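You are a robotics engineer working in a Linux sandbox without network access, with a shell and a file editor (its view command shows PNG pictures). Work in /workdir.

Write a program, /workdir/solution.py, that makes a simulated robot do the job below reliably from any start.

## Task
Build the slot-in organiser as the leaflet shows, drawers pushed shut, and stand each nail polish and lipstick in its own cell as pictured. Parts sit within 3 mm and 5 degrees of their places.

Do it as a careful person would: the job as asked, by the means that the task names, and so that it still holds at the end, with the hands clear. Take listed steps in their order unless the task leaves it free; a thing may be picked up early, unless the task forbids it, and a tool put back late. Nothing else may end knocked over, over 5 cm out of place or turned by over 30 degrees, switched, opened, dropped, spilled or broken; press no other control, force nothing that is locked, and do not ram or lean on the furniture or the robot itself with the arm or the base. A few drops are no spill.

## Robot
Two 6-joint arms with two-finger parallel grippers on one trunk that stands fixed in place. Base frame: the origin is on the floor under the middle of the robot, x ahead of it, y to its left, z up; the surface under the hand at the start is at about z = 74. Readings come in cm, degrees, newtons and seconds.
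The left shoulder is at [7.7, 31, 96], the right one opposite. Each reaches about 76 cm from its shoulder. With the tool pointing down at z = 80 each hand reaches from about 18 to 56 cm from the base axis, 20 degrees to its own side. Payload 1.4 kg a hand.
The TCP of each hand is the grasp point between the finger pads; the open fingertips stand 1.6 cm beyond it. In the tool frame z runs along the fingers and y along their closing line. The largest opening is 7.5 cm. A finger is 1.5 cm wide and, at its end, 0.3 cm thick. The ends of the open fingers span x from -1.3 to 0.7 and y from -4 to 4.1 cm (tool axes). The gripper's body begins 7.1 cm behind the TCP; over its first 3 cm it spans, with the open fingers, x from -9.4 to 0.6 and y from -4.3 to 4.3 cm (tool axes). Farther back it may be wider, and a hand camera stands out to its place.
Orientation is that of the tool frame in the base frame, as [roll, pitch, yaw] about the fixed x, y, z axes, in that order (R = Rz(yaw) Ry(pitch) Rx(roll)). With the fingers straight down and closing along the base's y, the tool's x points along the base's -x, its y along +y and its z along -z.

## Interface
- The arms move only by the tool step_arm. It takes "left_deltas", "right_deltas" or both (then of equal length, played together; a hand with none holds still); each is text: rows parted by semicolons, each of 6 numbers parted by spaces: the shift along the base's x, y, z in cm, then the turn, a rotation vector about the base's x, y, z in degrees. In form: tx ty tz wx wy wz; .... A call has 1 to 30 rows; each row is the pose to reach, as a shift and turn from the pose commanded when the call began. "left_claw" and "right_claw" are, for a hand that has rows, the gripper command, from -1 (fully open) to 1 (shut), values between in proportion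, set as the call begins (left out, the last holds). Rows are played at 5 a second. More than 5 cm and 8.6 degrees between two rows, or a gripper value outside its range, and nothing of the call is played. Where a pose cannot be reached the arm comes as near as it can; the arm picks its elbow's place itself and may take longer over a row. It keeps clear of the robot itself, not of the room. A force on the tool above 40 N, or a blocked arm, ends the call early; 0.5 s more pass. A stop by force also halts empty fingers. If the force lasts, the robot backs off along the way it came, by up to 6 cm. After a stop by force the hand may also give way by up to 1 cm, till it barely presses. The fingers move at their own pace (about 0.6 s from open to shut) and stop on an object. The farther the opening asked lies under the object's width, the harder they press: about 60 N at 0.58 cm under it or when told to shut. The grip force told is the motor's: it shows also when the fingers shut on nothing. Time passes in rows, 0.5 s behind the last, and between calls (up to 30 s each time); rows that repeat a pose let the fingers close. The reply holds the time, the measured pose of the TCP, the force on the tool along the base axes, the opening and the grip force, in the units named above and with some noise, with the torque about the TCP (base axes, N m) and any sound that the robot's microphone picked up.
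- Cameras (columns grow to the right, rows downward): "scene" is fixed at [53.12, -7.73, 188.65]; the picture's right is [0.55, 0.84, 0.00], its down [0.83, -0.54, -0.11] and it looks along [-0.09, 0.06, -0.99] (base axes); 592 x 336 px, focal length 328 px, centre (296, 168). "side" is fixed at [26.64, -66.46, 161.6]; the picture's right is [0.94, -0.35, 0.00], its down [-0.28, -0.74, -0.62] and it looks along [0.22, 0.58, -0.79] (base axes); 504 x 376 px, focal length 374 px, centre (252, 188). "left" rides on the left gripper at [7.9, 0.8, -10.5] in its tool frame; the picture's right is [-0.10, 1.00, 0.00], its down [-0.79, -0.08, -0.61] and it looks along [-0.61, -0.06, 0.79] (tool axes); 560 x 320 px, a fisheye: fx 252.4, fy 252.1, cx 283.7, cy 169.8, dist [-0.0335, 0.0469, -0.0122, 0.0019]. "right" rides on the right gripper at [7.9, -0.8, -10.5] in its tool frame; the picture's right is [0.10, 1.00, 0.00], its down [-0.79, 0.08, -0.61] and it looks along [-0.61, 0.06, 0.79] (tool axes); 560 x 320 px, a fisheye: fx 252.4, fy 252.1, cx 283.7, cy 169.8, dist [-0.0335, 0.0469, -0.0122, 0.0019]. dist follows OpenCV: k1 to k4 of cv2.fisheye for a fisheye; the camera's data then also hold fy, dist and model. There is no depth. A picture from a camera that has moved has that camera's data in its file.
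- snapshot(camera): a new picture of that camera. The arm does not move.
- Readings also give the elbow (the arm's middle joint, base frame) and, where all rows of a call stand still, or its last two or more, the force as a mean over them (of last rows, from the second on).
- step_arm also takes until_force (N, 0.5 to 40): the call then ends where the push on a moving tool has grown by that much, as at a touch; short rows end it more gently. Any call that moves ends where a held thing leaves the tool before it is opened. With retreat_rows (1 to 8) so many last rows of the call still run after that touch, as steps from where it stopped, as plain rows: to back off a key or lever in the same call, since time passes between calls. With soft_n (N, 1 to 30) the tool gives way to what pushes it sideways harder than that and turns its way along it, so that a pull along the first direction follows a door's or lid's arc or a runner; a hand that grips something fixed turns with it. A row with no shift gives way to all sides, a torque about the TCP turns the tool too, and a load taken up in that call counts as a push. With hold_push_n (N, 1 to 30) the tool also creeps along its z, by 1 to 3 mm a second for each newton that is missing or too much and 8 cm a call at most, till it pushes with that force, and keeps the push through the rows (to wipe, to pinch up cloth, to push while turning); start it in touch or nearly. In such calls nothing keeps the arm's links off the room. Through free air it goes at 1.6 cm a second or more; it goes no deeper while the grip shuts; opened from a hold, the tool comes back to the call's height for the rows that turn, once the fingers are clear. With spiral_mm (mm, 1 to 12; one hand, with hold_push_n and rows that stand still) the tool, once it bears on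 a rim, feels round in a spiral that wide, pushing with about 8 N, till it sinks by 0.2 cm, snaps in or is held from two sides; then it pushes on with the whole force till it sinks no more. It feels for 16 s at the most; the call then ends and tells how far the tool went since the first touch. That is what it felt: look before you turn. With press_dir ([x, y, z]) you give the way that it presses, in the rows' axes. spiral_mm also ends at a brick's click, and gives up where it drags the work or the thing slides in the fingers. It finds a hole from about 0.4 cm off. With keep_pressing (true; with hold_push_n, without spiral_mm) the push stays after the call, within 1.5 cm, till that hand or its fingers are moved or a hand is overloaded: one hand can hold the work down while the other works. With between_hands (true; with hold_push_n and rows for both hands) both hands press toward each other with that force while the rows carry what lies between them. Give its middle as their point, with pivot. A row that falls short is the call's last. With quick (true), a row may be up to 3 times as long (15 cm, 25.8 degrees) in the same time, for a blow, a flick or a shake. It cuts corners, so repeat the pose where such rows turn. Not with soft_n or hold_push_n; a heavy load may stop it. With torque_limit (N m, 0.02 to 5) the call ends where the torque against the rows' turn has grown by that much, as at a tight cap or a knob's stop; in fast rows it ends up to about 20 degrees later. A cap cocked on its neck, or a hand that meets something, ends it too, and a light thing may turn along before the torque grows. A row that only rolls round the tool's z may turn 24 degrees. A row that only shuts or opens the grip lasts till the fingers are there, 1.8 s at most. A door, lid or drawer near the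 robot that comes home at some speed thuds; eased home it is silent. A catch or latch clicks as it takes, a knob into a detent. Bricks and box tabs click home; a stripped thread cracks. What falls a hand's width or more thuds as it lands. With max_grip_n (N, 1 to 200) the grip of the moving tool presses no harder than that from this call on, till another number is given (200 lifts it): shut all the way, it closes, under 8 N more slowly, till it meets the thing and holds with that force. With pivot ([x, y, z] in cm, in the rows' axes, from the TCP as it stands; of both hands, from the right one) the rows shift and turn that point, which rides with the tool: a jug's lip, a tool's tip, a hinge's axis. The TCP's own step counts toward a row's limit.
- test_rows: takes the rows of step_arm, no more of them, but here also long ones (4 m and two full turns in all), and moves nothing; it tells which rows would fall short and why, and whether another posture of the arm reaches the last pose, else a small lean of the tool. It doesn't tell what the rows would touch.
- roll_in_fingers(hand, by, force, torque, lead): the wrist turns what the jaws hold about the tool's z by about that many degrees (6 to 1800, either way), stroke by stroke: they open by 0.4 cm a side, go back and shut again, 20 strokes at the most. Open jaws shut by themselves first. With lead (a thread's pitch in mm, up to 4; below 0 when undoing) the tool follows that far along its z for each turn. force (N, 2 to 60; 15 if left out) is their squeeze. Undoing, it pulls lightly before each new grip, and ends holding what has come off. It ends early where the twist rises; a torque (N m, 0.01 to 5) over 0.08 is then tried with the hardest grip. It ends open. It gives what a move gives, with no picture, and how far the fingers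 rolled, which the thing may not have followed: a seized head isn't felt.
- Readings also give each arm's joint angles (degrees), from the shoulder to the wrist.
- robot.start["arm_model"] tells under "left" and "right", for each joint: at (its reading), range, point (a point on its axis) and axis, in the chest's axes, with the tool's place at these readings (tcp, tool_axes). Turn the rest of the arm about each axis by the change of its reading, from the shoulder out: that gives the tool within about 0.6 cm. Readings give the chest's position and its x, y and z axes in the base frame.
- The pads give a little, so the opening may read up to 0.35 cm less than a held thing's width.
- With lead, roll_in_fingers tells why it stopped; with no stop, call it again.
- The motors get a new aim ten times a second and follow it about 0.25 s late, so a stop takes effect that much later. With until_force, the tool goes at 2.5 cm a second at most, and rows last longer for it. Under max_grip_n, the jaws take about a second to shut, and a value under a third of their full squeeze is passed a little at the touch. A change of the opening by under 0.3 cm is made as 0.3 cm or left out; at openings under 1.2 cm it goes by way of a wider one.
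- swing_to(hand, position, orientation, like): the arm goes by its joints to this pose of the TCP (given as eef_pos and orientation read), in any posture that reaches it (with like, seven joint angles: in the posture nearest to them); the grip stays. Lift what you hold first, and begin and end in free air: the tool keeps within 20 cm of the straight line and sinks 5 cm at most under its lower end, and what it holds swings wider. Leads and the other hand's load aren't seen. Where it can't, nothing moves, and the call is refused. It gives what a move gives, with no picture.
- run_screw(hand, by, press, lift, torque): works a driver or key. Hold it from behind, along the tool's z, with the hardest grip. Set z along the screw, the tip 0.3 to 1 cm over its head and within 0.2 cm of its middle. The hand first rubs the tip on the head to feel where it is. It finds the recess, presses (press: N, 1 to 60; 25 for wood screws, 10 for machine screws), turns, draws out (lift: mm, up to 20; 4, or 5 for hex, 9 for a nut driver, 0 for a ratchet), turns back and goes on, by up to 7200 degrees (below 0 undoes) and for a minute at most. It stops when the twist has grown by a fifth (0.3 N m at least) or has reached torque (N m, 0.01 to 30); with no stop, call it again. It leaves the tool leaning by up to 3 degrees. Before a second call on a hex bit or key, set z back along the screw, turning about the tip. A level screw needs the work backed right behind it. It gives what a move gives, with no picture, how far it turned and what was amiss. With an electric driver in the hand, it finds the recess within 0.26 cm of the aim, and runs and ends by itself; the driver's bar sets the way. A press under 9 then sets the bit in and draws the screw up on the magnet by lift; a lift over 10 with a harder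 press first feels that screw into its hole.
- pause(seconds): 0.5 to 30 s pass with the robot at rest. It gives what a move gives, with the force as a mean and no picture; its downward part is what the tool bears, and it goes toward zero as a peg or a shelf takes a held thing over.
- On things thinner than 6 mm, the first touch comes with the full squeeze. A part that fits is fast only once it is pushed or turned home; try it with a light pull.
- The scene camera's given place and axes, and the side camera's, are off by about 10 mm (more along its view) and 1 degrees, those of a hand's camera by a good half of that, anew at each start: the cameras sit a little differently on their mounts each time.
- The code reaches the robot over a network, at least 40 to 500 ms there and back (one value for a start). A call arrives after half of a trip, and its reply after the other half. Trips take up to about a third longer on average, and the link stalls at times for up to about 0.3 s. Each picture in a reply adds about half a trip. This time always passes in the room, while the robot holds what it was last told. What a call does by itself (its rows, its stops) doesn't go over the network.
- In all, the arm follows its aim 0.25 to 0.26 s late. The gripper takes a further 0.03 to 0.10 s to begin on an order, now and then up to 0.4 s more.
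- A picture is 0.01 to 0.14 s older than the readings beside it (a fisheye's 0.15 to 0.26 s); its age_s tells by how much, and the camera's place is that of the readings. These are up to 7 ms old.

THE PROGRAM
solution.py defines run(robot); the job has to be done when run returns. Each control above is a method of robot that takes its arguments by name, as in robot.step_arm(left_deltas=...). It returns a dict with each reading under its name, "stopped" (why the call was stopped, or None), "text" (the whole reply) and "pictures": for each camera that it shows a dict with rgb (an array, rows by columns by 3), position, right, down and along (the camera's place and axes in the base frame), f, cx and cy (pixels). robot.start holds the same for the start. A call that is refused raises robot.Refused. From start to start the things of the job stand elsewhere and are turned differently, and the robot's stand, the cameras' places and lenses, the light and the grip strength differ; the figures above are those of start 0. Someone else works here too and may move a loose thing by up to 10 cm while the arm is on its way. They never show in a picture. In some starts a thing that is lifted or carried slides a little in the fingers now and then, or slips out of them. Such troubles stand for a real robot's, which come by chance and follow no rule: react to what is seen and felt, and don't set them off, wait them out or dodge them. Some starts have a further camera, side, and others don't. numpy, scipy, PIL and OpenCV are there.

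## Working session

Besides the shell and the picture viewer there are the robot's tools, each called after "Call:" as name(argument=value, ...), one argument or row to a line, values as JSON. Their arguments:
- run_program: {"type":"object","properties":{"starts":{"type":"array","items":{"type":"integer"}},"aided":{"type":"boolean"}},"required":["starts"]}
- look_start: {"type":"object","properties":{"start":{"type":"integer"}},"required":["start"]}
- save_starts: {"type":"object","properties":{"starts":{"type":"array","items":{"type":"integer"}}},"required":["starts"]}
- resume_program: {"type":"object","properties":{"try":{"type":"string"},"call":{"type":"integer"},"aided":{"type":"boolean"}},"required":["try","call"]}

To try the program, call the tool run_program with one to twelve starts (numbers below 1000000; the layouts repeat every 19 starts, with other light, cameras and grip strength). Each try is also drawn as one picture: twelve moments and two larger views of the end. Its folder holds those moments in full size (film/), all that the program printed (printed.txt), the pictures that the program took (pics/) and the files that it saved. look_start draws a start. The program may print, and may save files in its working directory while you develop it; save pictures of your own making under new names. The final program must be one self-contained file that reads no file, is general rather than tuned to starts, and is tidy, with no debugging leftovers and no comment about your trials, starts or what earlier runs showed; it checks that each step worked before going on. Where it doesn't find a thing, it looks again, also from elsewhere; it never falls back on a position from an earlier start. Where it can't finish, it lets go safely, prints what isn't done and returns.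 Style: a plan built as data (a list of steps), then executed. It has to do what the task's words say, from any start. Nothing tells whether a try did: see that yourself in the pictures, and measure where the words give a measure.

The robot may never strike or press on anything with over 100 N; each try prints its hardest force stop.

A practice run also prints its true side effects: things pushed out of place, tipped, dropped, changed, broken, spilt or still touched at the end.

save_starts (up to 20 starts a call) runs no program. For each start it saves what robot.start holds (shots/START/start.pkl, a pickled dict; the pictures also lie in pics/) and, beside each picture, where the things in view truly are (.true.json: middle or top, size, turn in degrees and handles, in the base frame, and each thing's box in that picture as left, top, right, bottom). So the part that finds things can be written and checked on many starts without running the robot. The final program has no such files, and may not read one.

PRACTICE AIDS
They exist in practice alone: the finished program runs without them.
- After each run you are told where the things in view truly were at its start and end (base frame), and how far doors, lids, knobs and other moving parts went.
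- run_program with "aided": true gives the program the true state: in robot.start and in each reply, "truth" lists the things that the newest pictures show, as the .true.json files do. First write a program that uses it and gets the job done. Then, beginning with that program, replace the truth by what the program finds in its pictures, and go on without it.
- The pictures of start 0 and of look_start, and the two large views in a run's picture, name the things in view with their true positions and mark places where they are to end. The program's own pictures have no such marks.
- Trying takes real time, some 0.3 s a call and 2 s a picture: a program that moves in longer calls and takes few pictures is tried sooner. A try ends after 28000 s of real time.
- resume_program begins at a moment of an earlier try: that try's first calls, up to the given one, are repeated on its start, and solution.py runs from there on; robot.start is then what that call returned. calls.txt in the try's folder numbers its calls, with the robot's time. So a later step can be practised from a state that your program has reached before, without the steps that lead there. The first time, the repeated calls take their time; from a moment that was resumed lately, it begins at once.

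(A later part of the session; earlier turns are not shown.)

```bash
cd /workdir && cat src/82_handling.py src/85_steps.py src/88_recover.py src/90_plan.py
```

```text
# ----------------------------------------------------------------------------------------------
# Taking, dragging and setting down
# ----------------------------------------------------------------------------------------------

IN_HAND = np.array([0.4, 0.05, 0.4, 1.2, 4.0, 1.0])
STANDING = np.array([0.3, 0.3, 0.05, 0.2, 0.2, 2.0])
SEATED = np.array([0.03, 0.03, 0.03, 0.3, 0.1, 0.1])


class Lost(Failed):
    """A thing is not where it was taken to be."""

    def __init__(self, thing):
        super().__init__(f"the {thing.name} is not where it was")
        self.thing = thing


def company(world, *things):
    """These things, what carries them, and their neighbours."""
    group = list(things) + world.near(things[-1].centre, 7)
    for thing in group:
        if isinstance(thing.on, Thing):
            group.append(thing.on)
    return list(dict.fromkeys(group))


def behold(world, arms, *things):
    """Looks at things and their neighbours; the last of them has to show."""
    sight = world.look(arms, company(world, *things)).adopt()
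    if not sight.sure(things[-1], pieces=8):
        raise Lost(things[-1])
    return sight


def reach_for(world, arm, thing, grip, push=(0, 0, 0), shut=0.0):
    """Brings the open fingers round a thing, to a grip given in its axes, and shuts them."""
    ways = GRASPS[thing.shape]
    top = thing.shape.hull[1, 2] if thing.shape is not RACK else TRAY_FLOOR + 3 * (world["middle divider"].on is thing)
    depth = (max(top, 1.3) - apply(grip, TIP * UP)[2] + 0.5) / -grip[2, 2] + 0.3
    travel(world, arm, arm.within_reach(shift(z=1.5) @ thing.T @ grip @ shift(z=-depth - 2.5)))
    thing.spread = np.maximum(thing.spread, STANDING * (thing.on is None))
    behold(world, [arm], thing)
    world.grip(arm, ways.opening)
    for _ in range(3):
        world.glide(arm, [thing.T @ grip @ shift(z=-depth)])
        behold(world, [arm], thing)
        if apart(arm.T, thing.T @ grip @ shift(z=-depth))[0] < 0.6:
            break
    world.move(arm, [thing.T @ grip], 0.6, push=push, spot=TIP * UP)
    before = arm.T
    world.grip(arm, shut)
    if not -0.35 < arm.opening - ways.width < 0.35:
        world.grip(arm, ways.opening)
        world.move(arm, [arm.T @ shift(z=-depth - 1)])
        raise Failed(f"the fingers did not shut on the {thing.name}")
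    return before


def pick(world, thing, hold):
    """Takes a thing and lifts it clear of what it stood on."""
    arm, ways = hold.arm, GRASPS[thing.shape]
    grip = hold.take @ ways.taken[hold.index, hold.slant]
    miss = offset(thing.T @ grip, reach_for(world, arm, thing, grip)) * (1, 0, 1, 0, 1, 0)
    thing.put(arm, inv(ways.held[hold.index] @ step(miss)), IN_HAND, pose(ways.points[hold.index]))
    arm.holds = thing
    world.move(arm, [pose(0.9 * (thing.T[:3, 2] + UP)) @ arm.T], 0.5)


def let_go(world, arm, on, spread):
    """Opens the fingers round what they hold, which now rests on something, and draws them back."""
    thing, ways = arm.holds, GRASPS[arm.holds.shape]
    rests, arm.holds = thing.T, None
    thing.put(on, rests if on is None else inv(on.T) @ rests, spread)
    world.relax(arm)
    world.grip(arm, ways.width + 1.2)
    world.move(arm, [shift(z=0.7) @ arm.T @ shift(z=-3.3)], 0.8)


def parking_spots(world, thing):
    """Free places on the table for a thing, with their costs."""
    yaws = range(0, 360, 30) if thing.shape is DRAWER else [0]
    spots = np.array([(x, y, TABLE + 1) for x in np.arange(26, 60, 2.5) for y in np.arange(-66, 66, 2.5)])
    size = 6.0 if thing.shape is DRAWER else 1.6
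    balls = np.c_[spots, np.full(len(spots), size)]
    gap = np.min([gaps_to_boxes(balls, other.T, other.shape.hull[None]) + 2.5 * (other.shape in (TRAY, RACK))
                  for other in world.known() + world.fixtures if other is not thing], 0)
    gap = np.minimum(gap, gaps_to_balls(balls, world.kept_free) + 2.5) if len(world.kept_free) else gap
    free = (gap > 3.2) & (world.on_table(spots) > size + 2)
    costs = 12 / gap + 0.04 * np.linalg.norm(spots - thing.centre, axis=1)
    return (np.array([flat(x, y, TABLE, yaw) for x, y, _ in spots[free] for yaw in yaws]),
            np.repeat(costs[free], len(yaws)))


def park(world, thing):
    """Sets a bottle or a drawer down at a free place from which it can be taken to where it belongs."""
    ways, (spots, costs), lifted = GRASPS[thing.shape], parking_spots(world, thing), [shift(z=2), np.eye(4)]
    goal = world.site @ place_on_base(thing.name)
    there = {arm: giving(arm, thing.shape, spots, lifted).min(1) + ways.costs for arm in world.arms}
    now = np.min([(there[arm] + taking(arm, thing.shape, thing.T).min((0, 2))).min(1) for arm in world.arms], 0)
    later = np.min([(there[arm] + giving(arm, thing.shape, goal, stations(thing.shape)).min(0)).min(1)
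                    for arm in world.arms], 0)
    costs = costs + now + np.minimum(later, 8 + 0.2 * np.linalg.norm(spots[:, :3, 3] - goal[:3, 3], axis=1))
    for k in np.argsort(costs)[:min(8, np.isfinite(costs).sum())]:
        hold = choose(world, thing, spots[k], lifted)
        if hold:
            pick(world, thing, hold)
            return set_down(world, hold.arm, spots[k] @ hold.give)
    raise Failed(f"no free place for the {thing.name}")


def set_down(world, arm, T):
    thing = arm.holds
    travel(world, arm, shift(z=2) @ T @ inv(thing.at))
    world.look([arm], company(world, thing)).adopt()
    world.move(arm, [shift(z=0.4) @ T @ inv(thing.at)], 0.6)
    world.move(arm, [T @ inv(thing.at)], 0.15, push=-1.5 * UP)
    let_go(world, arm, None, ROUGH / 2)
    thing.at = flat(*thing.at[:2, 3], TABLE, yaw_of(thing.at))
    behold(world, [arm], thing)


def in_the_way(world, balls, margin=1.0):
    return [thing for thing in world.small() if gaps_to_boxes(balls, thing.T, thing.shape.hull[None]).min() < margin]


def clear(world, balls, but=()):
    """Parks the bottles and drawers that stand among some balls."""
    kept, world.kept_free = world.kept_free, np.vstack([world.kept_free, balls])
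    try:
        for thing in in_the_way(world, balls):
            if thing not in but:
                park(world, thing)
    finally:
        world.kept_free = kept


def glide_path(start, goal, via=None, long_way=False):
    """Poses on the table from one to another: straight, or by a point at which all the turning is done."""
    angle = wrap(yaw_of(goal) - yaw_of(start))
    angle -= long_way * math.copysign(360, angle)
    marks = [np.r_[start[:2, 3], 0], np.r_[goal[:2, 3], angle]]
    if via is not None:
        marks[1:1] = [np.r_[via, 0], np.r_[via, angle]]
    rows = [marks[0]]
    for a, b in zip(marks, marks[1:]):
        rows += list(np.linspace(a, b, math.ceil(np.linalg.norm((b - a) / (2.5, 2.5, 12))) + 1)[1:])
    return np.array([flat(x, y, TABLE, yaw_of(start) + yaw) for x, y, yaw in rows])


def drags(world, thing, path, crowded):
    """The cheapest series of grips that drag a thing along a path: their cost, and for each the arm, the grip and
    the poses."""
    ways, but = GRASPS[thing.shape], [thing, world["middle divider"]] + world.small()
    grips = ways.taken.reshape(-1, 4, 4)
    fixed = (ways.costs[:, None] + ways.slant_costs).ravel()
    poses = path[:, None] @ grips
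    costs = np.array([strain(arm, poses, 1.5) + fixed for arm in world.arms])
    if crowded:
        costs[costs > np.sort(costs, axis=2)[:, :, 150:151]] = np.inf
        costs = np.array([crowding(world, each, shift(z=0.9) @ poses, ways.opening, but) for each in costs])
    plans = {len(path) - 1: (0.0, [])}
    for first in reversed(range(len(path) - 1)):
        worst, plans[first] = np.maximum.accumulate(costs[:, first:], axis=1), (np.inf, [])
        for last in range(first + 1, len(path)):
            side, k = np.unravel_index(np.argmin(worst[:, last - first]), worst[:, 0].shape)
            cost = 3 + worst[side, last - first, k] + plans[last][0]
            if cost < plans[first][0]:
                plans[first] = (cost, [(world.arms[side], grips[k], path[first:last + 1])] + plans[last][1])
    return plans[0]


def drag(world, thing, arm, grip, path, pull):
    """Pinches a rib of a thing and slides it along a path, pulling with so many newtons."""
    riders = [other for other in world.small() if world.floor(other.centre) > TABLE and thing.shape is RACK
              and (np.abs(apply(inv(thing.T), other.centre)[:2]) < thing.shape.hull[1, :2]).all()]
    swept = [moved(T, thing.balls) for T in path]
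    hand = np.vstack([moved(T @ grip @ shift(z=-back), hand_balls(OPEN / 2)) for T in path for back in (0, 3)])
    first = len(hand) // len(path)
    clear(world, np.vstack(swept + [hand]), but=set(riders) - set(in_the_way(world, hand[:first], 0.5)))
    riders = [other for other in riders if other.T[2, 3] > TABLE + 0.25]
    reach_for(world, arm, thing, grip, push=-3 * UP, shut=GRASPS[thing.shape].width - 0.22)
    before, held = thing.T, inv(arm.T) @ thing.T
    way = pull * unit(path[-1][:3, 3] - path[0][:3, 3])
    try:
        world.move(arm, [T @ inv(held) for T in path[1:]], 0.9, 3.5, push=way - 3.5 * UP, spot=TIP * UP)
    finally:
        now = arm.T @ held
        thing.put(None, flat(*now[:2, 3], TABLE, yaw_of(now)), ROUGH / 2)
        for other in riders:
            other.put(None, thing.T @ inv(before) @ other.T, ROUGH / 2)
        world.relax(arm)
        world.grip(arm, GRASPS[thing.shape].opening)
        world.move(arm, [arm.within_reach(shift(z=1.5) @ arm.T @ shift(z=-4))])
    behold(world, [arm], thing)


# ----------------------------------------------------------------------------------------------
# The steps of the job
# ----------------------------------------------------------------------------------------------

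# Room for the organiser, and in front of it for the drawers to go in.
WORK_ROOM = np.array([(x, y, 2, 3.0) for x in np.linspace(-10, 10, 7) for y in np.linspace(-15, 5, 7)])


KNOB, RUNNING = (0, -5.2, 2.0), np.array([0.1, 0.8, 0.03, 0.2, 0.1, 1.0])

# How far from its last stroke a part may be seen and still count as being in.
LEEWAY = {**{shape: (0.3, 0.3, 0.2, 4, 2, 3) for shape in (BACK, SIDE, DECK, LONG, SHORT)}, DRAWER: (0.3, 1, 0.3, 4, 4, 4),
          **{SHAPES[name]: (0.6, 0.6, 0.4, 6, 6, 360) for name in POLISHES + LIPSTICKS}}


def choose_site(world):
    """Decides where the organiser is to stand and how far the rack is to be drawn near, so that every part can be
    carried straight to its place."""
    base, rack = world["base"], world["rack"]
    pulls = np.arange(0, 18, 1.5)
    racks = np.array([rack.T @ shift(y=-pull) for pull in pulls])
    racks = racks[world.on_table(racks[:, :3, 3]) > 6]
    sites = np.array([flat(x, y, TABLE, yaw) for x in np.arange(33, 52, 1.5) for y in range(-28, 13, 2)
                      for yaw in range(-135, -44, 15)])
    rim = np.array([(x, y, 0.5, 0.1) for x in np.linspace(-10.7, 10.7, 7) for y in np.linspace(-5.8, 5.8, 4)])
    points = np.array([moved(T, rim) for T in sites])
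    gap = np.min([gaps_to_boxes(points.reshape(-1, 4), T, hull[None]).reshape(len(sites), -1).min(1) for T, hull in
                  [(racks[-1], RACK.hull)] + [(other.T, other.shape.hull) for other in world.trays() + world.fixtures]], 0)
    free = (gap > 1.5) & (world.on_table(points).min(1) > 1.5)
    sites, costs = sites[free], 4 / gap[free] + np.where(pulls[:len(racks)], 2 + 0.2 * pulls[:len(racks)], 0)[:, None]
    costs = costs + [0.7 * len(in_the_way(world, moved(T, WORK_ROOM))) for T in sites]
    for name in ["deck", *RAILS, *DRAWERS]:
        thing, ways = world[name], []
        starts = racks @ thing.at if thing.on is rack else thing.T[None]
        for arm in world.arms:
            take = taking(arm, thing.shape, starts).min((1, 3)) + GRASPS[thing.shape].costs
            give = giving(arm, thing.shape, sites @ place_on_base(name), stations(thing.shape)).min(1)
            ways.append(((np.minimum(take, 6) if name in DRAWERS else take)[:, None] + give).min(-1))
        costs = costs + np.minimum(*ways)
    if not np.isfinite(costs).any():
        raise Failed("there is no place for the organiser that the hands can reach")
    near, site = np.unravel_index(np.argmin(costs), costs.shape)
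    world.site, world.rack_home, world.rack_near = sites[site], rack.T, racks[near]
    swept = [moved(T, rack.balls) for T in racks[:near + 1]]
    world.kept_free = np.vstack([moved(world.site, WORK_ROOM)] + swept)


def slide(world, thing, goal, pull, vias=(None,)):
    """Drags a thing over the table to a goal."""
    fixed = [thing] + world.small() + [other for other in world.known() if other.on is thing]
    for _ in range(5):
        if (np.array(apart(thing.T, goal)) < (1.5, 6)).all():
            return
        paths = [glide_path(thing.T, goal, via, long_way) for via in vias for long_way in (False, True)[:len(vias)]]
        rooms = [world.room(shift(z=0.2) @ path, thing.balls + (0, 0, 0.5, 0), fixed) for path in paths]
        ranked = [(drags(world, thing, path, False)[0] + 0.1 * len(path) + 0.7 * len(in_the_way(
            world, np.vstack([moved(T, thing.balls) for T in path]))), k)
                  for k, (path, room) in enumerate(zip(paths, rooms)) if room.min() > min(0.6, room[0] - 0.2, room[-1] - 0.2)]
        plans = (drags(world, thing, paths[k], True) for _, k in sorted(ranked)[:6])
        plan = next((plan for cost, plan in plans if np.isfinite(cost)), None)
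        if not plan:
            raise Failed(f"the {thing.name} cannot be dragged to its place")
        drag(world, thing, *plan[0], pull)
    raise Failed(f"the {thing.name} does not follow the hand")


def set_base(world, base):
    """Drags the base to the site, and clears the room round it."""
    x, y = world.site[:2, 3]
    vias = [None, base.T[:2, 3]] + [(x + dx, y + dy) for dx in (0, 3, 7) for dy in (-5, 0, 5)]
    slide(world, base, world.site, 2.0, vias)
    world.site = base.T
    clear(world, moved(base.T, WORK_ROOM))


def draw_near(world, rack):
    slide(world, rack, world.rack_near, 5.5)


def put_back(world, rack):
    slide(world, rack, world.rack_home, 5.5)


def seat_of(world, thing):
    parent, at = PLACES[thing.name]
    return world[parent].T @ at


def fetch(world, thing):
    """Takes a thing in a grasp that also serves at its place; what hinders that is moved first."""
    for _ in range(4):
        hold = choose(world, thing, seat_of(world, thing), stations(thing.shape))
        if hold:
            return pick(world, thing, hold)
        hold = choose(world, thing, seat_of(world, thing), stations(thing.shape), but=world.small())
        if hold:
            ways = GRASPS[thing.shape]
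            poses = [thing.T @ hold.take @ ways.taken[hold.index, hold.slant],
                     seat_of(world, thing) @ hold.give @ ways.held[hold.index]]
            clear(world, np.vstack([moved(T, hand_balls(ways.opening)) for T in poses]), but=[thing])
        elif thing in world.small():
            park(world, thing)
        else:
            break
    raise Failed(f"the {thing.name} cannot be carried to its place")


def best_strokes(world, arm, thing):
    """The strokes and the turn of the held part that suit the arm and leave the most room."""
    ways, seat, choices = GRASPS[thing.shape], seat_of(world, thing), []
    signs = itertools.product((1, -1), repeat=2) if isinstance(thing.shape, Solid) else [(1, 1)]
    for (end, face), turned in itertools.product(signs, ways.turns):
        strokes = STROKES[thing.shape](end, face)
        poses = np.array([seat @ stroke.at @ turned @ inv(thing.at) for stroke in strokes])
        cost = crowding(world, strain(arm, poses), poses, ways.width + 1.2, [thing]).max()
        lever = np.linalg.norm(apply(turned, thing.pivot[:3, 3])[:2] - np.array(strokes[2].spot)[:2])
        choices.append((cost + 0.05 * lever, strokes, turned))
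    choices = sorted((choice for choice in choices if np.isfinite(choice[0])), key=lambda choice: choice[0])
    if not choices:
        raise Failed(f"the {thing.name} is held in a way that does not reach its place")
    choices = [choice for choice in choices if np.allclose(choice[2], choices[0][2])]
    thing.attempts += 1
    return choices[(thing.attempts - 1) % len(choices)][1:]


def work_in(world, arm, seat, turned, stroke):
    """Plays one stroke."""
    thing, shake, push = arm.holds, np.array(stroke.shake, float), np.array(stroke.push, float)
    to_tool = turned @ inv(thing.at)
    start = inv(seat) @ arm.true(arm.aim) @ inv(to_tool)
    rows = np.arange(1, stroke.rows + 1)
    lead = stroke.rows if not shake.any() else max(4, stroke.rows // 2)
    swings = shake * np.sin(2 * math.pi * rows[:, None] / (11, 9, 5, 5, 6, 12)) * ramp(stroke.rows - rows, 0, 2)[:, None]
    poses = [blend(start, stroke.at, min(1, row / lead)) @ about(stroke.spot, swing[3:]) @ pose(swing[:3])
             for row, swing in zip(rows, swings)]
    nudges = min(0.8, 0.5 * np.linalg.norm(push)) * unit(np.diff(swings[:, :3], axis=0, prepend=0).round(3))
    world.play(arm, [arm.reading(seat @ T @ to_tool) for T in poses], seat[:3, :3] @ push,
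               apply(inv(to_tool), stroke.spot), rest=1, nudges=nudges @ seat[:3, :3].T)
    if apply(inv(seat) @ thing.T @ inv(turned), stroke.spot)[2] > stroke.under:
        raise Failed(f"the {thing.name} did not sink in")


def watch(world, arm, thing, spare):
    """Brings the other hand's camera to bear on the held part and its place, if there is room for it."""
    other, across = world.other(arm), seat_of(world, thing)[:3, 1] if thing.name in RAILS else None
    points = np.vstack([top_points(thing), apply(seat_of(world, thing), corners(thing.shape.hull)[1::2] + 0.1 * UP)])
    try:
        return [arm, look_from(world, [other], points, far=24, height=40, across=across, spare=spare)]
    except NoWay:
        return [arm]


def fit_in(world, thing):
    """Fetches a part, works it into its place and lets go of it there."""
    parent, base = world[PLACES[thing.name][0]], world["base"]
    if not isinstance(thing.on, Arm):
        fetch(world, thing)
    arm = thing.on
    strokes, turned = best_strokes(world, arm, thing)

    def wanted(stroke):
        return seat_of(world, thing) @ stroke.at @ turned @ inv(thing.at)

    travel(world, arm, arm.within_reach(shift(z=0.8) @ wanted(strokes[0])))
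    eyes = watch(world, arm, thing, [wanted(strokes[-1])])
    base.spread = np.maximum(base.spread, STANDING)
    behold(world, eyes, thing, parent)
    for _ in range(3):
        world.glide(arm, [wanted(strokes[0])], 0.5, 2)
        behold(world, eyes, thing, parent)
        if (np.array(apart(wanted(strokes[0]), arm.T)) < (0.25, 1.5)).all():
            break
    seat = seat_of(world, thing)
    try:
        for stroke in strokes[1:]:
            work_in(world, arm, seat, turned, stroke)
        base.spread = np.maximum(base.spread, STANDING)
        behold(world, eyes, thing, parent)
        miss = offset(seat_of(world, thing) @ strokes[-1].at @ turned, thing.T)
        if np.abs(miss / LEEWAY[thing.shape]).max() > 1:
            raise Failed(f"the {thing.name} did not go home")
    except Failed:
        if arm.holds:
            world.relax(arm)
            way = np.eye(3)[1 if thing.shape is DRAWER else 2]
            back = way * (strokes[0].at - inv(seat) @ thing.T)[:3, 3]
            world.move(arm, [pose(seat[:3, :3] @ back) @ arm.T], 0.5)
        raise
    let_go(world, arm, parent, SEATED)
    thing.at = PLACES[thing.name][1] @ strokes[-1].at @ turned


def push_shut(world, drawer):
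    """Pushes a drawer home by its knob, with the tips of the shut fingers."""
    base, ways = world["base"], []
    for arm, yaw, lean, slant in itertools.product(world.arms, (0, 180), range(-30, 31, 10), (22, 28, 34)):
        tips = grasp(KNOB, yaw, lean, -slant if yaw else slant)
        poses = np.array([drawer.T @ shift(y=-1.5) @ tips, seat_of(world, drawer) @ tips])
        cost = crowding(world, strain(arm, poses, 3), poses, 0.0, [drawer]).max()
        ways.append((cost + (lean / 18) ** 2 + 0.03 * apart(arm.T, poses[0])[0] + 0.01 * apart(arm.T, poses[0])[1], arm, tips))
    cost, arm, tips = min(ways, key=lambda way: way[0])
    if not np.isfinite(cost):
        raise Failed(f"the knob of the {drawer.name} is out of reach")
    travel(world, arm, arm.within_reach(drawer.T @ shift(0, -2.5, 4) @ tips))
    base.spread, drawer.spread = np.maximum(base.spread, STANDING), RUNNING
    behold(world, [arm], base, drawer)
    world.grip(arm, 0)
    for push in (0.5, 1.5, 2.5):
        world.glide(arm, [drawer.T @ shift(y=-1.2) @ tips])
        behold(world, [arm], base, drawer)
        seat = seat_of(world, drawer)
        world.move(arm, [seat @ shift(y=0.15) @ tips], 0.3, rest=4, push=push * seat[:3, 1], spot=TIP * UP)
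        world.move(arm, [seat @ shift(0, -2.5, 1) @ tips], 0.6)
        drawer.at, base.spread = PLACES[drawer.name][1], np.maximum(base.spread, STANDING)
        behold(world, [arm], base, drawer)
        if offset(seat_of(world, drawer), drawer.T)[1] > -0.12:
            drawer.spread = SEATED
            return
    raise Failed(f"the {drawer.name} does not shut")


# ----------------------------------------------------------------------------------------------
# Getting over troubles
# ----------------------------------------------------------------------------------------------


def regroup(world, trouble):
    """Brings what is known of the room up to date after a step has failed."""
    for arm in world.arms:
        if arm.holds and arm.opening < GRASPS[arm.holds.shape].width / 2:
            raise Failed("dropped")
    if isinstance(trouble, Lost):
        thing = trouble.thing
        while isinstance(thing.on, Thing):
            thing = thing.on
        if thing.on is None:
            inspect(world, thing) or inspect(world, thing, 35)


# ----------------------------------------------------------------------------------------------
# The plan
# ----------------------------------------------------------------------------------------------

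Step = collections.namedtuple("Step", "action things")
PLAN = [Step(survey, []),
        Step(choose_site, []),
        Step(set_base, ["base"]),
        Step(draw_near, ["rack"]),
        *[Step(fit_in, [name]) for name in ("back panel", "left side", "right side", "deck")],
        *[Step(action, [name]) for name in DRAWERS for action in (fit_in, push_shut)],
        *[Step(fit_in, [name]) for name in ("long divider", "left divider", "right divider", "middle divider")],
        Step(put_back, ["rack"]),
        *[Step(fit_in, [name]) for name in POLISHES + LIPSTICKS]]
```

```bash
cd /workdir && cat exp/go.py exp/state.py tools/go.py tools/log.sh tools/tr.py; wc -l tools/*; ls runs | tail -8
```

```text
def run(robot):
    import traceback
    robot=Logged(robot)
    if STATE: robot.n=CALL; w=undump(robot,STATE)
    else: w=World(robot)
    for k,s in list(enumerate(PLAN))[FIRST:LAST]:
        for attempt in range(TRIES):
            dev('##',k,s.action.__name__,*s.things,attempt)
            try:
                if attempt: regroup(w,trouble)
                s.action(w,*map(w.things.get,s.things)); break
            except Failed as e:
                trouble=e
                print('FAILED',k,*s.things,'c%d'%robot.n,e); dev('FAILED',e); mark(w,'f%d_%d'%(k,attempt))
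            except Exception: print(traceback.format_exc()[-700:]); return
        else: return
        mark(w,str(k+1))
    print('done to',LAST)
STATE=''
CALL,FIRST,LAST,TRIES=0,0,99,3
"""go.py LAST TRIES [run_dir tag] : dev build that runs PLAN[tag:LAST]"""
import sys,subprocess,re
last,tries=int(sys.argv[1]),int(sys.argv[2]); call,state,first=0,'',0
if len(sys.argv)>3:
    call,state=open('/workdir/runs/%s/state_%s.txt'%(sys.argv[3],sys.argv[4])).read().split('\n'); t=sys.argv[4]
    first=1 if t=='survey' else int(re.findall(r'\d+',t)[0])
open('/workdir/exp/state.py','w').write('STATE=%r\nCALL,FIRST,LAST,TRIES=%s,%d,%d,%d\n'%(state,call,first,last,tries))
subprocess.run(['python3','/workdir/tools/build.py','/workdir/exp/state.py','/workdir/exp/go.py']+sys.argv[5:]); print('call',call)
#!/bin/bash
# log.sh run step [all] : the dev log of one step, without plain moves unless asked
d=$(ls -d /workdir/runs/$1*|head -1)
awk -v s="$2" '/^## /{on=($2==s)} on' $d/dev.txt | if [ -n "$3" ]; then cat; else grep -v '^    c[0-9]* .*/[0-9]*$'; fi | sed 's/ | \(\([a-z]* [0-9.]*\/[0-9]* *\)\{1,3\}\)\([a-z]* [0-9.]*\/[0-9]* *\)*/ | \1/' | cut -c1-200
"""tr.py run from to key... : truth relative to the base, call by call"""
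import sys,glob; sys.path.insert(0,'/workdir/tools')
from core import *
D=glob.glob('/workdir/runs/'+sys.argv[1]+'*')[0]; L=load(D); n0=int(open(D+'/solution.py').read().split('CALL,FIRST,LAST,TRIES=')[1].split(',')[0]); last=None
for n,(name,kw,r) in enumerate(L,n0):
    if not int(sys.argv[2])<=n<=int(sys.argv[3]): continue
    t=r.get('truth',[]); t=t['things'] if isinstance(t,dict) else t
    b=[x for x in t if 'base' in x['name']]
    if b: B=flat(*b[0]['centre'][:2],74,b[0]['yaw'])
    s='base(%.1f %.1f %.0f t%s) '%(*b[0]['centre'][:2],b[0]['yaw'],b[0]['tilt']) if b else ''
    for x in t:
        if any(k in x['name'] for k in sys.argv[4:]) and 'B' in dir():
            p=apply(inv(B),x['centre'])
            if np.hypot(*p[:2])<17: s+=' %s(%.1f %.1f %.1f y%.0f t%s)'%(x['name'][:5],*p,(x['yaw']-yaw_of(B)+45)%90-45,x['tilt'])
    if s!=last: print(n,name[:4],s)
    last=s
   14 tools/an1.py
   17 tools/an2.py
    8 tools/build.py
   23 tools/core.py
   10 tools/crop.py
   75 tools/devkit.py
   21 tools/devlog.py
   22 tools/dims.py
    6 tools/ed.py
   54 tools/explib.py
   24 tools/f1.py
   55 tools/f2.py
    6 tools/fing.py
    9 tools/g.py
   22 tools/g2.py
   15 tools/g3.py
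    8 tools/go.py
   26 tools/k0.py
   53 tools/lay.py
    4 tools/log.sh
   44 tools/mock.py
   15 tools/mont.py
   25 tools/pnp.py
   21 tools/replay.py
   36 tools/rl.py
   18 tools/site0.py
   28 tools/stiff.py
   22 tools/t1.py
   17 tools/t2.py
   21 tools/t3.py
   28 tools/t4.py
   12 tools/t5.py
   20 tools/t6.py
   23 tools/tab.py
   26 tools/tf.py
   16 tools/tr.py
  844 total
013_start0
014_start0
015_start0
016_start0
017_start0
018_start0
019_start0
019_start3
```

```bash
cd /workdir && cat tools/devkit.py tools/build.py tools/core.py tools/ed.py tools/mock.py tools/replay.py tools/mont.py; tools/log.sh 019_start3 6; tools/log.sh 019_start3 2
```

```text
np.set_printoptions(precision=2,suppress=True,linewidth=190)
import time as _time, base64 as _b64, zlib as _zlib
_log=open('dev.txt','w')
def dev(*a):
    print(*a,file=_log,flush=True)
def overlay(fit,view,sc=2):
    im=cv2.resize(np.clip(view.what.rgb,0,255).astype(np.uint8)[:,:,::-1],None,fx=sc,fy=sc,interpolation=cv2.INTER_CUBIC)
    for e in fit.edges:
        if e.view is not view: continue
        d,s=e.nearest(0.8); px=view.what.project(apply(inv(view.T)@e.body.T,e.p))
        for q,dd,ss in zip(px,d,s):
            cv2.circle(im,tuple(np.rint(((q+.5)*sc-.5)*16).astype(int).tolist()),14,(0,200,0) if abs(dd)<1 and ss>.2 else (0,0,255),-1,cv2.LINE_AA,4)
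    return im[::-1,::-1].copy() if view.what.fisheye else im
def short(n): return ''.join(x[:3] for x in n.split())
def f(v,p=2): return '['+' '.join('%.*f'%(p if i<3 else 1,x) for i,x in enumerate(np.ravel(v)))+']'
_fit0=Sight.fit
def _fit(self):
    t=_time.process_time(); _fit0(self); t=_time.process_time()-t; n=self.world.robot.n
    try:
        cv2.imwrite('L%04d.jpg'%n,np.vstack([overlay(self.last,v) for v in self.views.values()]),[1,85])
    except Exception as e: dev('overlay',e)
    dev('  L%d %.1fs'%(n,t),' '.join('%s%s'%(a.name[0],f(offset(a.T,self.nodes[a].T))) for a in self.views),'|',' '.join('%s %.2f/%d'%(short(x.name),x.support,x.pieces) for x in self.things if x.pieces>3),
        *[' grip'+f(offset(x.at,inv(self.nodes[x.on].T)@self.nodes[x].T)) for x in self.things if isinstance(x.on,Arm)])
    tr=truth_list(self.world.robot.last); out=[]
    for x in self.things[:2]:
        c=apply(self.nodes[x].T,x.middle); key=x.name.split()[-1].replace('side','side panel') if 'back' not in x.name else 'back'
        cand=[t for t in tr if key in t['name'] and 'centre' in t]
        if cand:
            t=min(cand,key=lambda t:np.linalg.norm(c-t['centre'])); T=self.nodes[x].T
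            out.append('%s err%s yaw %.1f/%.0f tilt %.1f/%s'%(short(x.name),f(c-t['centre']),yaw_of(T),t.get('yaw',0),tilt_of(T),t.get('tilt')))
    if out: dev('     truth',' '.join(out))
    return self
Sight.fit=_fit
_work0=work_in
def work_in(world,arm,seat,turned,stroke):
    x=arm.holds
    try: _work0(world,arm,seat,turned,stroke)
    finally:
        P=inv(seat)@x.T@inv(turned); dev('   stroke spot',f(apply(P,stroke.spot)-stroke.spot),'want',f(apply(stroke.at,stroke.spot)-stroke.spot),'rot',f(rotvec(P[:3,:3]),1),'want',f(rotvec(stroke.at[:3,:3]),1))
def truth_list(r):
    t=r.get('truth',[]); return t['things'] if isinstance(t,dict) else t
_send0=World._send
def _send(self,a,rows,claw):
    try: _send0(self,a,rows,claw)
    finally:
        r=self.robot.last
        extra=[l[:110] for l in r['text'].split('\n') if l and not l.startswith(('time_s','left_','right_','chest','left joints','right joints'))]
        dev('    c%d t%.0f %s n%d at%s off%s F%s w%.2f/%.0f'%(self.robot.n,r['time_s'],a.name[0],len(rows),f(a.read[:3,3],1),f(np.r_[a.read[:3,3]-a.aim[:3,3],rotvec(a.read[:3,:3]@a.aim[:3,:3].T)]),f(a.force,0),a.opening,a.squeeze),*extra)
World._send=_send
_find0=Search.find
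def _find(self,thing,*a,**k):
    r=_find0(self,thing,*a,**k); dev('  find',thing.name,r and '%.2f %s yaw %.0f tilt %.0f'%(r[0],f(r[1][:3,3],1),yaw_of(r[1]),tilt_of(r[1]))); return r
Search.find=_find
_facing0=Search.facing
def _facing(self,thing,T):
    r=_facing0(self,thing,T); dev('  facing',thing.name,'%.0f %.2f'%(yaw_of(T),r)); return r
Search.facing=_facing
def dump(w):
    nm=lambda x:x and x.name
    d=dict(things={x.name:{k:(nm(v) if k=='on' else v) for k,v in x.__dict__.items() if k not in('shape','balls','weight','middle')} for x in w.things.values()},
       arms={a.name:{k:(nm(v) if k=='holds' else v) for k,v in a.__dict__.items() if k!='lens'} for a in w.arms},
       fx=[(x.shape.boxes,x.at) for x in w.fixtures],rest={k:v for k,v in w.__dict__.items() if k not in('robot','left','right','arms','things','fixtures')})
    return _b64.b64encode(_zlib.compress(_pickle.dumps(d))).decode()
def undump(robot,s):
    d=_pickle.loads(_zlib.decompress(_b64.b64decode(s))); w=World.__new__(World); w.robot=robot; w.__dict__.update(d['rest'])
    w.things={n:Thing(n,sh) for n,sh in SHAPES.items()}; w.left,w.right=w.arms=[Arm.__new__(Arm),Arm.__new__(Arm)]
    by={**w.things,'left':w.left,'right':w.right,None:None}
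    for n,v in d['things'].items(): w.things[n].__dict__.update(v,on=by[v['on']])
    for n,v in d['arms'].items(): by[n].__dict__.update(v,holds=by[v['holds']])
    w.fixtures=[]
    for h,T in d['fx']: w.fixtures.append(Thing('fixture',Solid('white',list(np.reshape(h,(-1,2,3))),spacing=9))); w.fixtures[-1].put(None,T,np.zeros(6))
    return w
def mark(w,tag):
    open('state_%s.txt'%tag,'w').write('%d\n%s'%(w.robot.n,dump(w))); dev('== %s call %d cpu %.0f'%(tag,w.robot.n,_time.process_time()))
"""build.py [experiment.py]: joins src/*.py (and a dev script) into solution.py"""
import sys,glob
s=''.join(open(f).read() for f in sorted(glob.glob('/workdir/src/*.py')))
if len(sys.argv)>1:
    s+='\n\n'+open('/workdir/tools/devlog.py').read()+open('/workdir/tools/devkit.py').read()
    for f in sys.argv[1:]: s+='\n'+open(f).read()
compile(s,'solution.py','exec')
open('/workdir/solution.py','w').write(s); print(len(s.split('\n')),'lines')
import sys,pickle,glob,time; sys.path.insert(0,'/workdir/tools')
for _f in sorted(glob.glob('/workdir/src/*.py')): exec(compile(open(_f).read(),_f,'exec'))
from rl import *
np.set_printoptions(precision=3,suppress=True,linewidth=170)
def toolT(r,h): return pose(r[h+'_eef_pos'],Rotation.from_euler('xyz',r[h+'_orientation'],degrees=True).as_matrix())
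def overlay(fit,view,sc=3,rot180=True,crop=None):
    im=cv2.resize(np.clip(view.what.rgb,0,255).astype(np.uint8)[:,:,::-1],None,fx=sc,fy=sc,interpolation=cv2.INTER_CUBIC)
    pts=[]
    for e in fit.edges:
        if e.view is not view: continue
        d,s=e.nearest(0.8); px=view.what.project(apply(inv(view.T)@e.body.T,e.p)); pts.append(px)
        for q,dd,ss in zip(px,d,s):
            ok=abs(dd)<1 and ss>.2
            cv2.circle(im,tuple(np.rint(((q+.5)*sc-.5)*16).astype(int).tolist()),20 if sc<4 else 28,(0,200,0) if ok else (0,0,255),-1,cv2.LINE_AA,4)
    if crop and pts:
        P=np.vstack(pts); lo=np.maximum(P.min(0)-crop,0)*sc; hi=(P.max(0)+crop)*sc
        im=im[int(lo[1]):int(hi[1]),int(lo[0]):int(hi[0])]
    return im[::-1,::-1].copy() if rot180 else im
def sheet(ims,cols,out='v/a.png'):
    H=max(i.shape[0] for i in ims);W=max(i.shape[1] for i in ims)
    ims=[np.pad(i,((0,H-i.shape[0]),(0,W-i.shape[1]),(0,0))) for i in ims]
    while len(ims)%cols: ims.append(ims[0]*0)
    cv2.imwrite(out,np.vstack([np.hstack(ims[i:i+cols]) for i in range(0,len(ims),cols)]))
def sub(f,a,b):
    f='/workdir/'+f; s=open(f).read(); assert s.count(a)==1,(f,s.count(a),a); open(f,'w').write(s.replace(a,b))
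def between(f,a,b,new):
    """replaces from the start of a up to the start of b (b=None: end)"""
    f='/workdir/'+f; s=open(f).read(); assert s.count(a)==1,(f,s.count(a),a); i=s.index(a); j=len(s) if b is None else s.index(b,i+1)
    open(f,'w').write(s[:i]+new+s[j:])
"""mock.py state_file... : plays the plan with ideal kinematics and no pictures"""
import sys,os,time,traceback,glob
sys.path.insert(0,'/workdir/tools')
os.makedirs('/tmp/mock%d'%os.getpid(),exist_ok=True)
files=[os.path.abspath(f) for f in sys.argv[1:] if not f.startswith('-')]; V='-v' in sys.argv
os.chdir('/tmp/mock%d'%os.getpid())
for _f in sorted(glob.glob('/workdir/src/*.py'))+['/workdir/tools/devlog.py','/workdir/tools/devkit.py']: exec(compile(open(_f).read(),_f,'exec'))
class Rb: n=0; t=0; pics=0
def play(self,arm,readings,push=(0,0,0),spot=(0,0,0),rest=0,claw=None,nudges=()):
    sl=arm.slack(np.array(readings)).min()
    if sl<-0.05: note('UNREACHABLE %.1f'%sl)
    for T in [arm.aim]+list(readings): pass
    gap=between_arms(self,arm,[arm.true(T) for T in readings[::2]]).min()
    if gap<4: note('ARMS %.1f'%gap)
    g=min(self.gaps(arm.balls(arm.true(T),arm.opening),[x for x in self.known() if x.name==getattr(self,'target',None)]).min() for T in readings)
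    if g<0.05: note('HAND %.1f'%g)
    arm.aim=arm.read=readings[-1]; arm.joints=arm.solve(arm.read)[0]
    self.robot.n+=1; self.robot.t+=0.2*(len(readings)+rest)+0.8
def grip(self,arm,opening):
    arm.opening=opening or (GRASPS[self[self.target].shape].width if self.target else 0)
    if not opening and NOW[0]=='push_shut': arm.opening=0.0
class Seen:
    def adopt(s): return s
    def sure(s,*a,**k): return True
def look(self,arms,things,**k):
    self.robot.pics+=len(arms); NOW[2]=max(NOW[2],len(arms)); return Seen()
World.play,World.grip,World.look=play,grip,look
_reach=reach_for
def reach_for(world,arm,thing,grip,**k):
    world.target=thing.name; note('%s:%s'%(arm.name[0],short(thing.name)),1); return _reach(world,arm,thing,grip,**k)
NOW=['',[],0]
def note(s,plain=0):
    if not plain: s='<%s@%s>'%(s,next(fr.name for fr in traceback.extract_stack()[::-1] if fr.name not in('note','play','move','glide','relax')))
    if s not in NOW[1] or plain: NOW[1].append(s)
for fn in files:
    w=undump(Rb(),open(fn).read().split('\n')[1]); out=[]; t0=time.process_time(); w.target=None
    for k,s in list(enumerate(PLAN))[1:]:
        NOW[:]=s.action.__name__,[],0; t=time.process_time()
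        try: s.action(w,*map(w.things.get,s.things))
        except Failed as e: out.append('FAILED %d %s %s %s'%(k,s.things,NOW[1],e)); open('/workdir/v/mock_fail.txt','w').write('0\n'+dump(w)); break
        if s.action is choose_site: NOW[1].append('site(%.0f,%.0f|%.0f) pull %.1f'%(*w.site[:2,3],yaw_of(w.site),apart(w.rack_near,w.rack_home)[0]))
        if s.action is fit_in and NOW[2]<2: NOW[1].append('alone')
        if V or any(x[0] in '<sa' for x in NOW[1]) or len(NOW[1])>1: out.append('%d:'%k+' '.join(NOW[1])+(' %.0fs'%(time.process_time()-t) if V else ''))
    print(fn.split('/')[-2],'calls',w.robot.n,'pics',w.robot.pics,'t %.0f cpu %.0f'%(w.robot.t,time.process_time()-t0),' | '.join(out),flush=True)
"""replay.py run_dir script.py : runs current code against the logged pictures"""
import sys,os,pickle,glob
sys.path.insert(0,'/workdir/tools')
from rl import *
class Replay:
    class Refused(Exception): pass
    def __init__(s,D,at=0):
        s.D=D; s.L=load(D); s.files=picfiles(D,s.L); s.start=s.L[0][2]; s.i=at
    def step_arm(s,**k):
        if s.i+1<len(s.L) and s.L[s.i+1][0]=='step_arm': s.i+=1
        return reading(s.L,s.i)
    def snapshot(s,camera):
        j=s.i+1
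        while j<len(s.L) and not(s.L[j][0]=='snapshot' and s.L[j][1]['camera']==camera): j+=1
        if j>=len(s.L): raise SystemExit('out of pictures')
        s.i=j; return {'pictures':{camera:getpic(s.D,s.L,j,s.files)}}
def source(*scripts):
    return ''.join(open(f).read() for f in sorted(glob.glob('/workdir/src/*.py'))+['/workdir/tools/devlog.py','/workdir/tools/devkit.py']+list(scripts))
if __name__=='__main__':
    D=os.path.abspath(sys.argv[1]); src=source(*map(os.path.abspath,sys.argv[2:])); out='/workdir/v/re_'+D.split('start')[-1]; os.makedirs(out,exist_ok=True); os.chdir(out)
    open('all.py','w').write(src); g={}; exec(compile(src,out+'/all.py','exec'),g); g['run'](Replay(D))
import sys,cv2,numpy as np
# usage: mont.py out scale cols rot files...
out,sc,cols,rot=sys.argv[1],float(sys.argv[2]),int(sys.argv[3]),int(sys.argv[4])
ims=[]
for f in sys.argv[5:]:
    im=cv2.imread(f)
    if im is None: continue
    if rot: im=im[::-1,::-1].copy()
    im=cv2.resize(im,None,fx=sc,fy=sc,interpolation=cv2.INTER_CUBIC if sc>1 else cv2.INTER_AREA)
    cv2.putText(im,f.split('/')[-1][:-4],(5,18),0,0.55,(0,255,255),2)
    ims.append(im)
H=max(i.shape[0] for i in ims);W=max(i.shape[1] for i in ims)
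ims=[np.pad(i,((0,H-i.shape[0]),(0,W-i.shape[1]),(0,0))) for i in ims]
while len(ims)%cols: ims.append(ims[0]*0)
cv2.imwrite(out,np.vstack([np.hstack(ims[i:i+cols]) for i in range(0,len(ims),cols)]))
## 6 fit_in right side 0
  L103 0.2s l[0.21 -0.68 -0.09 -0.2 1.1 0.5] | rigsid 0.49/41 rac 0.90/46 londiv 0.49/67 
     truth rigsid err[-0.80 0.02 -0.02] yaw -89.3/-90 tilt 1.9/0
FAILED the right side is not where it was
== f6_0 call 103 cpu 24
## 6 fit_in right side 1
  find rack 1.45 [45.3 22.4 74.0] yaw -90 tilt 0
  L106 0.2s l[-0.03 0.51 -0.84 2.1 -0.2 -0.2] | rac 0.80/66 rigsid 0.64/17 londiv 0.67/29 
     truth rigsid err[-1.56 -0.06 -0.01] yaw -89.9/-90 tilt 0.1/0
  L106 0.2s l[0.12 0.49 -0.86 2.0 -0.2 -0.2] | rac 0.81/64 rigsid 0.65/17 londiv 0.69/30 
     truth rigsid err[-1.56 0.10 0.00] yaw -89.8/-90 tilt 0.2/0
  L108 0.3s l[0.26 -0.25 0.78 -2.0 0.5 0.6] | rigsid 0.70/40 rac 0.92/48 londiv 0.78/78 
     truth rigsid err[-1.03 -0.18 0.00] yaw -89.4/-90 tilt 1.9/0
  L111 0.2s l[0.12 -0.06 -0.09 -0.2 -0.2 -0.1] | rigsid 0.81/49 rac 0.93/46 londiv 0.30/103 
     truth rigsid err[-1.14 -0.19 -0.00] yaw -89.4/-90 tilt 0.7/0
FAILED the right side is held in a way that does not reach its place
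== f6_1 call 114 cpu 27
## 6 fit_in right side 2
FAILED the right side is held in a way that does not reach its place
== f6_2 call 114 cpu 27
## 2 set_base base 0
  L15 0.2s r[0.67 -0.14 -0.18 -1.0 1.8 0.4] | bas 0.46/371
     truth bas err[5.29 1.57 -0.00] yaw -172.2/-174 tilt 0.0/0
FAILED the base is not where it was
== f2_0 call 15 cpu 13
## 2 set_base base 1
  find base 1.56 [44.8 -12.1 74.0] yaw 8 tilt 0
  L17 0.1s r[-0.09 1.43 0.76 -1.3 1.8 0.2] | bas 0.94/247
     truth bas err[1.73 0.88 -0.00] yaw -171.5/-174 tilt 0.0/0
  L17 0.1s r[-0.20 -0.12 -0.01 -1.1 1.6 0.7] | bas 0.95/247
     truth bas err[0.02 0.11 0.00] yaw -172.1/-174 tilt 0.1/0
  facing base -172 0.47
  facing base 8 -0.08
  L19 0.2s r[0.10 0.21 0.04 -0.5 -1.4 0.1] | bas 0.95/398 tra 1.00/15
     truth bas err[-0.12 0.08 0.00] yaw -172.2/-174 tilt 0.0/0
  L22 0.2s r[-0.03 -0.01 -0.00 0.0 -0.1 0.0] | bas 0.90/447
     truth bas err[-0.11 0.12 0.00] yaw -172.2/-174 tilt 0.0/0
  L29 0.3s r[0.57 0.19 0.11 0.3 0.2 1.7] | bas 0.95/389 rac 0.96/38 purlip 0.82/48 
     truth bas err[-0.50 0.11 -0.00] yaw -92.4/-93 tilt 0.0/0
  L31 0.3s r[0.06 0.11 0.02 0.1 -0.2 -0.1] | bas 0.93/411 rac 0.96/40 purlip 0.80/50 
     truth bas err[-0.47 0.11 -0.01] yaw -92.5/-93 tilt 0.1/0
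  L33 0.2s r[0.02 -0.03 -0.02 0.0 -0.0 0.0] | bas 0.94/440 rac 0.95/30 purlip 0.75/57 
     truth bas err[-0.47 0.15 -0.01] yaw -92.5/-93 tilt 0.1/0
  L40 0.2s r[-0.04 -0.01 0.03 -0.0 0.1 0.1] | bas 0.95/407 rac 0.97/41 purlip 0.82/46 
     truth bas err[-0.43 0.10 -0.00] yaw -90.9/-92 tilt 0.0/0
== 3 call 40 cpu 18
```

View /workdir/start0/pics/000_scene.png

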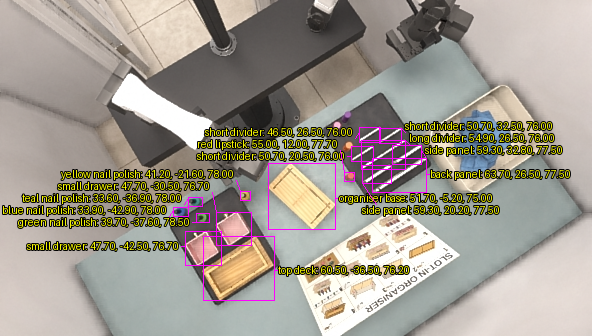

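```bash
cd /workdir && tools/log.sh 019_start3 0 | head -40; tools/log.sh 019_start3 3; tools/log.sh 019_start3 4 | head; tools/log.sh 019_start3 5 | head -12; python3 tools/mont.py v/a.png 0.6 2 0 runs/019_start3/L0103.jpg runs/019_start3/L0106.jpg runs/019_start3/L0108.jpg runs/019_start3/L0111.jpg
```

```text
## 0 survey 0
  find rack 1.44 [45.2 21.6 74.0] yaw 90 tilt 0
  find tray 1.38 [45.8 -43.5 74.0] yaw 87 tilt 0
  find deck 1.67 [54.4 -43.9 74.5] yaw 87 tilt 0
  find base 1.78 [48.8 -9.6 74.0] yaw 7 tilt 0
  find first drawer 1.47 [42.1 -50.0 74.5] yaw -1 tilt 0
  find second drawer 1.36 [42.8 -37.8 74.5] yaw -1 tilt 0
  find teal polish 0.34 [27.6 -27.3 74.0] yaw -0 tilt 0
  find yellow polish None
  find blue polish 1.41 [31.1 -47.0 74.5] yaw 0 tilt 0
  find green polish 0.84 [33.3 -39.3 74.5] yaw 0 tilt 0
  find red lipstick 1.79 [62.2 29.4 74.0] yaw -0 tilt 0
  find pink lipstick 1.87 [30.6 14.1 74.5] yaw 0 tilt 0
  find purple lipstick 1.92 [39.5 12.3 74.5] yaw 0 tilt 0
  find orange lipstick 1.86 [41.3 36.2 74.0] yaw 0 tilt 0
  find rack 1.39 [45.3 21.2 74.0] yaw -89 tilt 0
  L5 0.2s l[0.09 -0.02 -0.71 0.6 -1.4 -0.0] | rac 0.69/44 bacpan 0.49/15 lefsid 0.72/23 
     truth bacpan err[-0.39 -0.07 -0.01] yaw -89.4/-90 tilt 0.4/0
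  L5 0.2s l[0.10 -0.09 -0.68 0.5 -2.0 -0.0] | rac 0.68/44 bacpan 0.53/14 lefsid 0.78/24 
     truth bacpan err[-0.20 -0.11 -0.01] yaw -89.2/-90 tilt 0.5/0
  find teal polish 1.87 [29.7 -31.9 74.0] yaw 0 tilt 0
  find yellow polish 1.67 [36.0 -38.3 74.5] yaw 0 tilt 0
  find green polish 1.27 [36.0 -46.2 74.5] yaw 0 tilt 0
  find deck 1.71 [55.8 -43.2 74.5] yaw 90 tilt 0
  L7 0.1s r[-0.08 -0.14 -0.25 0.3 0.2 1.7] | dec 0.96/207
     truth dec err[-0.20 0.40 -0.00] yaw 88.7/-94 tilt 0.0/0
  L7 0.1s r[-0.07 0.07 -0.13 0.2 0.8 0.4] | dec 0.96/207
     truth dec err[-0.03 0.83 -0.00] yaw 90.1/-94 tilt 0.0/0
  facing deck 90 0.00
  facing deck -90 0.14
  find base 1.65 [50.3 -9.6 74.0] yaw 7 tilt 0
  L9 0.1s r[0.14 0.03 -0.15 0.3 0.3 0.1] | bas 0.76/218
     truth bas err[-0.29 0.15 -0.00] yaw 7.3/-174 tilt 0.0/0
  L9 0.1s r[-0.02 0.08 -0.12 0.3 0.3 0.1] | bas 0.76/218
     truth bas err[-0.10 0.17 0.00] yaw 7.2/-174 tilt 0.0/0
  facing base 7 -0.15
  facing base -173 0.23
  find first drawer 1.78 [42.5 -49.9 74.5] yaw -3 tilt 0
  L11 0.0s r[-0.15 0.08 -0.01 -0.4 -0.3 -0.4] | firdra 0.95/51
     truth firdra err[0.25 -0.88 -0.00] yaw -2.6/-94 tilt 0.0/0
## 3 draw_near rack 0
== 4 call 40 cpu 18
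## 4 fit_in back panel 0
  L42 0.3s l[0.07 0.70 0.06 1.1 -0.7 0.2] | bacpan 0.82/101 rac 0.49/49 lefsid 0.84/46 
     truth bacpan err[-1.02 0.21 -0.03] yaw -89.3/-90 tilt 3.9/0
  L45 0.2s l[0.14 0.02 0.02 0.0 -0.1 0.1] | bacpan 0.63/111 rac 0.41/46 lefsid 0.96/27 
     truth bacpan err[-1.04 0.22 -0.03] yaw -89.2/-90 tilt 4.2/0
  L55 0.4s l[-0.73 0.02 0.68 -0.9 1.3 -0.0] r[0.04 -0.09 -0.30 -2.1 1.1 1.2] | bacpan 0.89/172 bas 0.93/335 rac 0.93/27 grip[-0.00 0.00 0.39 0.1 -0.1 -0.4]
     truth bacpan err[-0.53 0.14 0.01] yaw -91.3/88 tilt 7.5/6 bas err[-0.43 0.12 -0.01] yaw -90.9/-92 tilt 0.2/0
  L58 0.3s l[-0.11 -0.12 0.03 -0.1 0.0 0.2] r[-0.06 -0.02 0.01 -0.1 0.1 -0.0] | bacpan 0.80/168 bas 0.93/314 rac 0.96/25 grip[0.01 0.00 0.04 -0.0 0.0 -0.0]
     truth bacpan err[-0.52 0.12 -0.01] yaw -91.3/88 tilt 7.3/6 bas err[-0.40 0.13 -0.01] yaw -90.9/-92 tilt 0.2/0
  L61 0.3s l[-0.00 -0.02 0.00 -0.1 0.0 -0.0] r[-0.01 -0.00 -0.00 -0.0 0.0 0.0] | bacpan 0.82/165 bas 0.92/322 rac 0.97/25 grip[0.04 -0.00 -0.03 0.0 -0.2 0.0]
## 5 fit_in left side 0
  L74 0.2s l[0.60 -0.47 -0.26 0.4 -0.6 0.0] | lefsid 0.88/36 rac 0.66/67 londiv 0.35/30 
     truth lefsid err[-0.60 0.01 -0.00] yaw -89.4/-90 tilt 0.5/0
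  L77 0.2s l[0.18 0.01 -0.04 -0.1 -0.3 -0.1] | lefsid 0.90/62 rac 0.44/69 londiv 0.44/35 
     truth lefsid err[-0.65 -0.07 -0.00] yaw -89.3/-90 tilt 0.3/0
  L84 0.5s l[0.12 -0.76 0.41 -0.3 0.3 -0.0] r[-0.48 -0.11 -0.22 4.0 -0.8 2.0] | lefsid 0.85/98 bas 0.96/263 bacpan 0.64/165 grip[0.04 -0.01 0.07 -0.0 0.1 -0.3]
     truth lefsid err[-0.49 0.07 -0.14] yaw -1.4/-2 tilt 6.0/6 bas err[-0.38 0.03 -0.03] yaw -91.1/-92 tilt 0.1/0
  L87 0.4s l[0.06 -0.08 -0.03 -0.0 0.3 0.2] r[-0.04 0.05 0.03 0.1 0.0 0.1] | lefsid 0.85/96 bas 0.97/256 bacpan 0.64/164 grip[-0.01 -0.01 -0.02 0.0 -0.3 -0.3]
     truth lefsid err[-0.45 0.01 -0.09] yaw -1.8/-2 tilt 5.8/6 bas err[-0.35 0.04 -0.04] yaw -91.0/-92 tilt 0.2/0
   stroke spot [0.89 -0.12 5.76] want [1.00 -0.30 6.00] rot [-5.5 0.3 0.1] want [-6.0 0.0 0.0]
   stroke spot [0.87 0.16 5.60] want [1.00 0.15 5.80] rot [-5.6 0.3 -0.0] want [-6.0 0.0 0.0]
   stroke spot [0.74 0.04 5.00] want [1.00 0.00 5.30] rot [0.1 0.4 -0.3] want [0.0 0.0 0.0]
```

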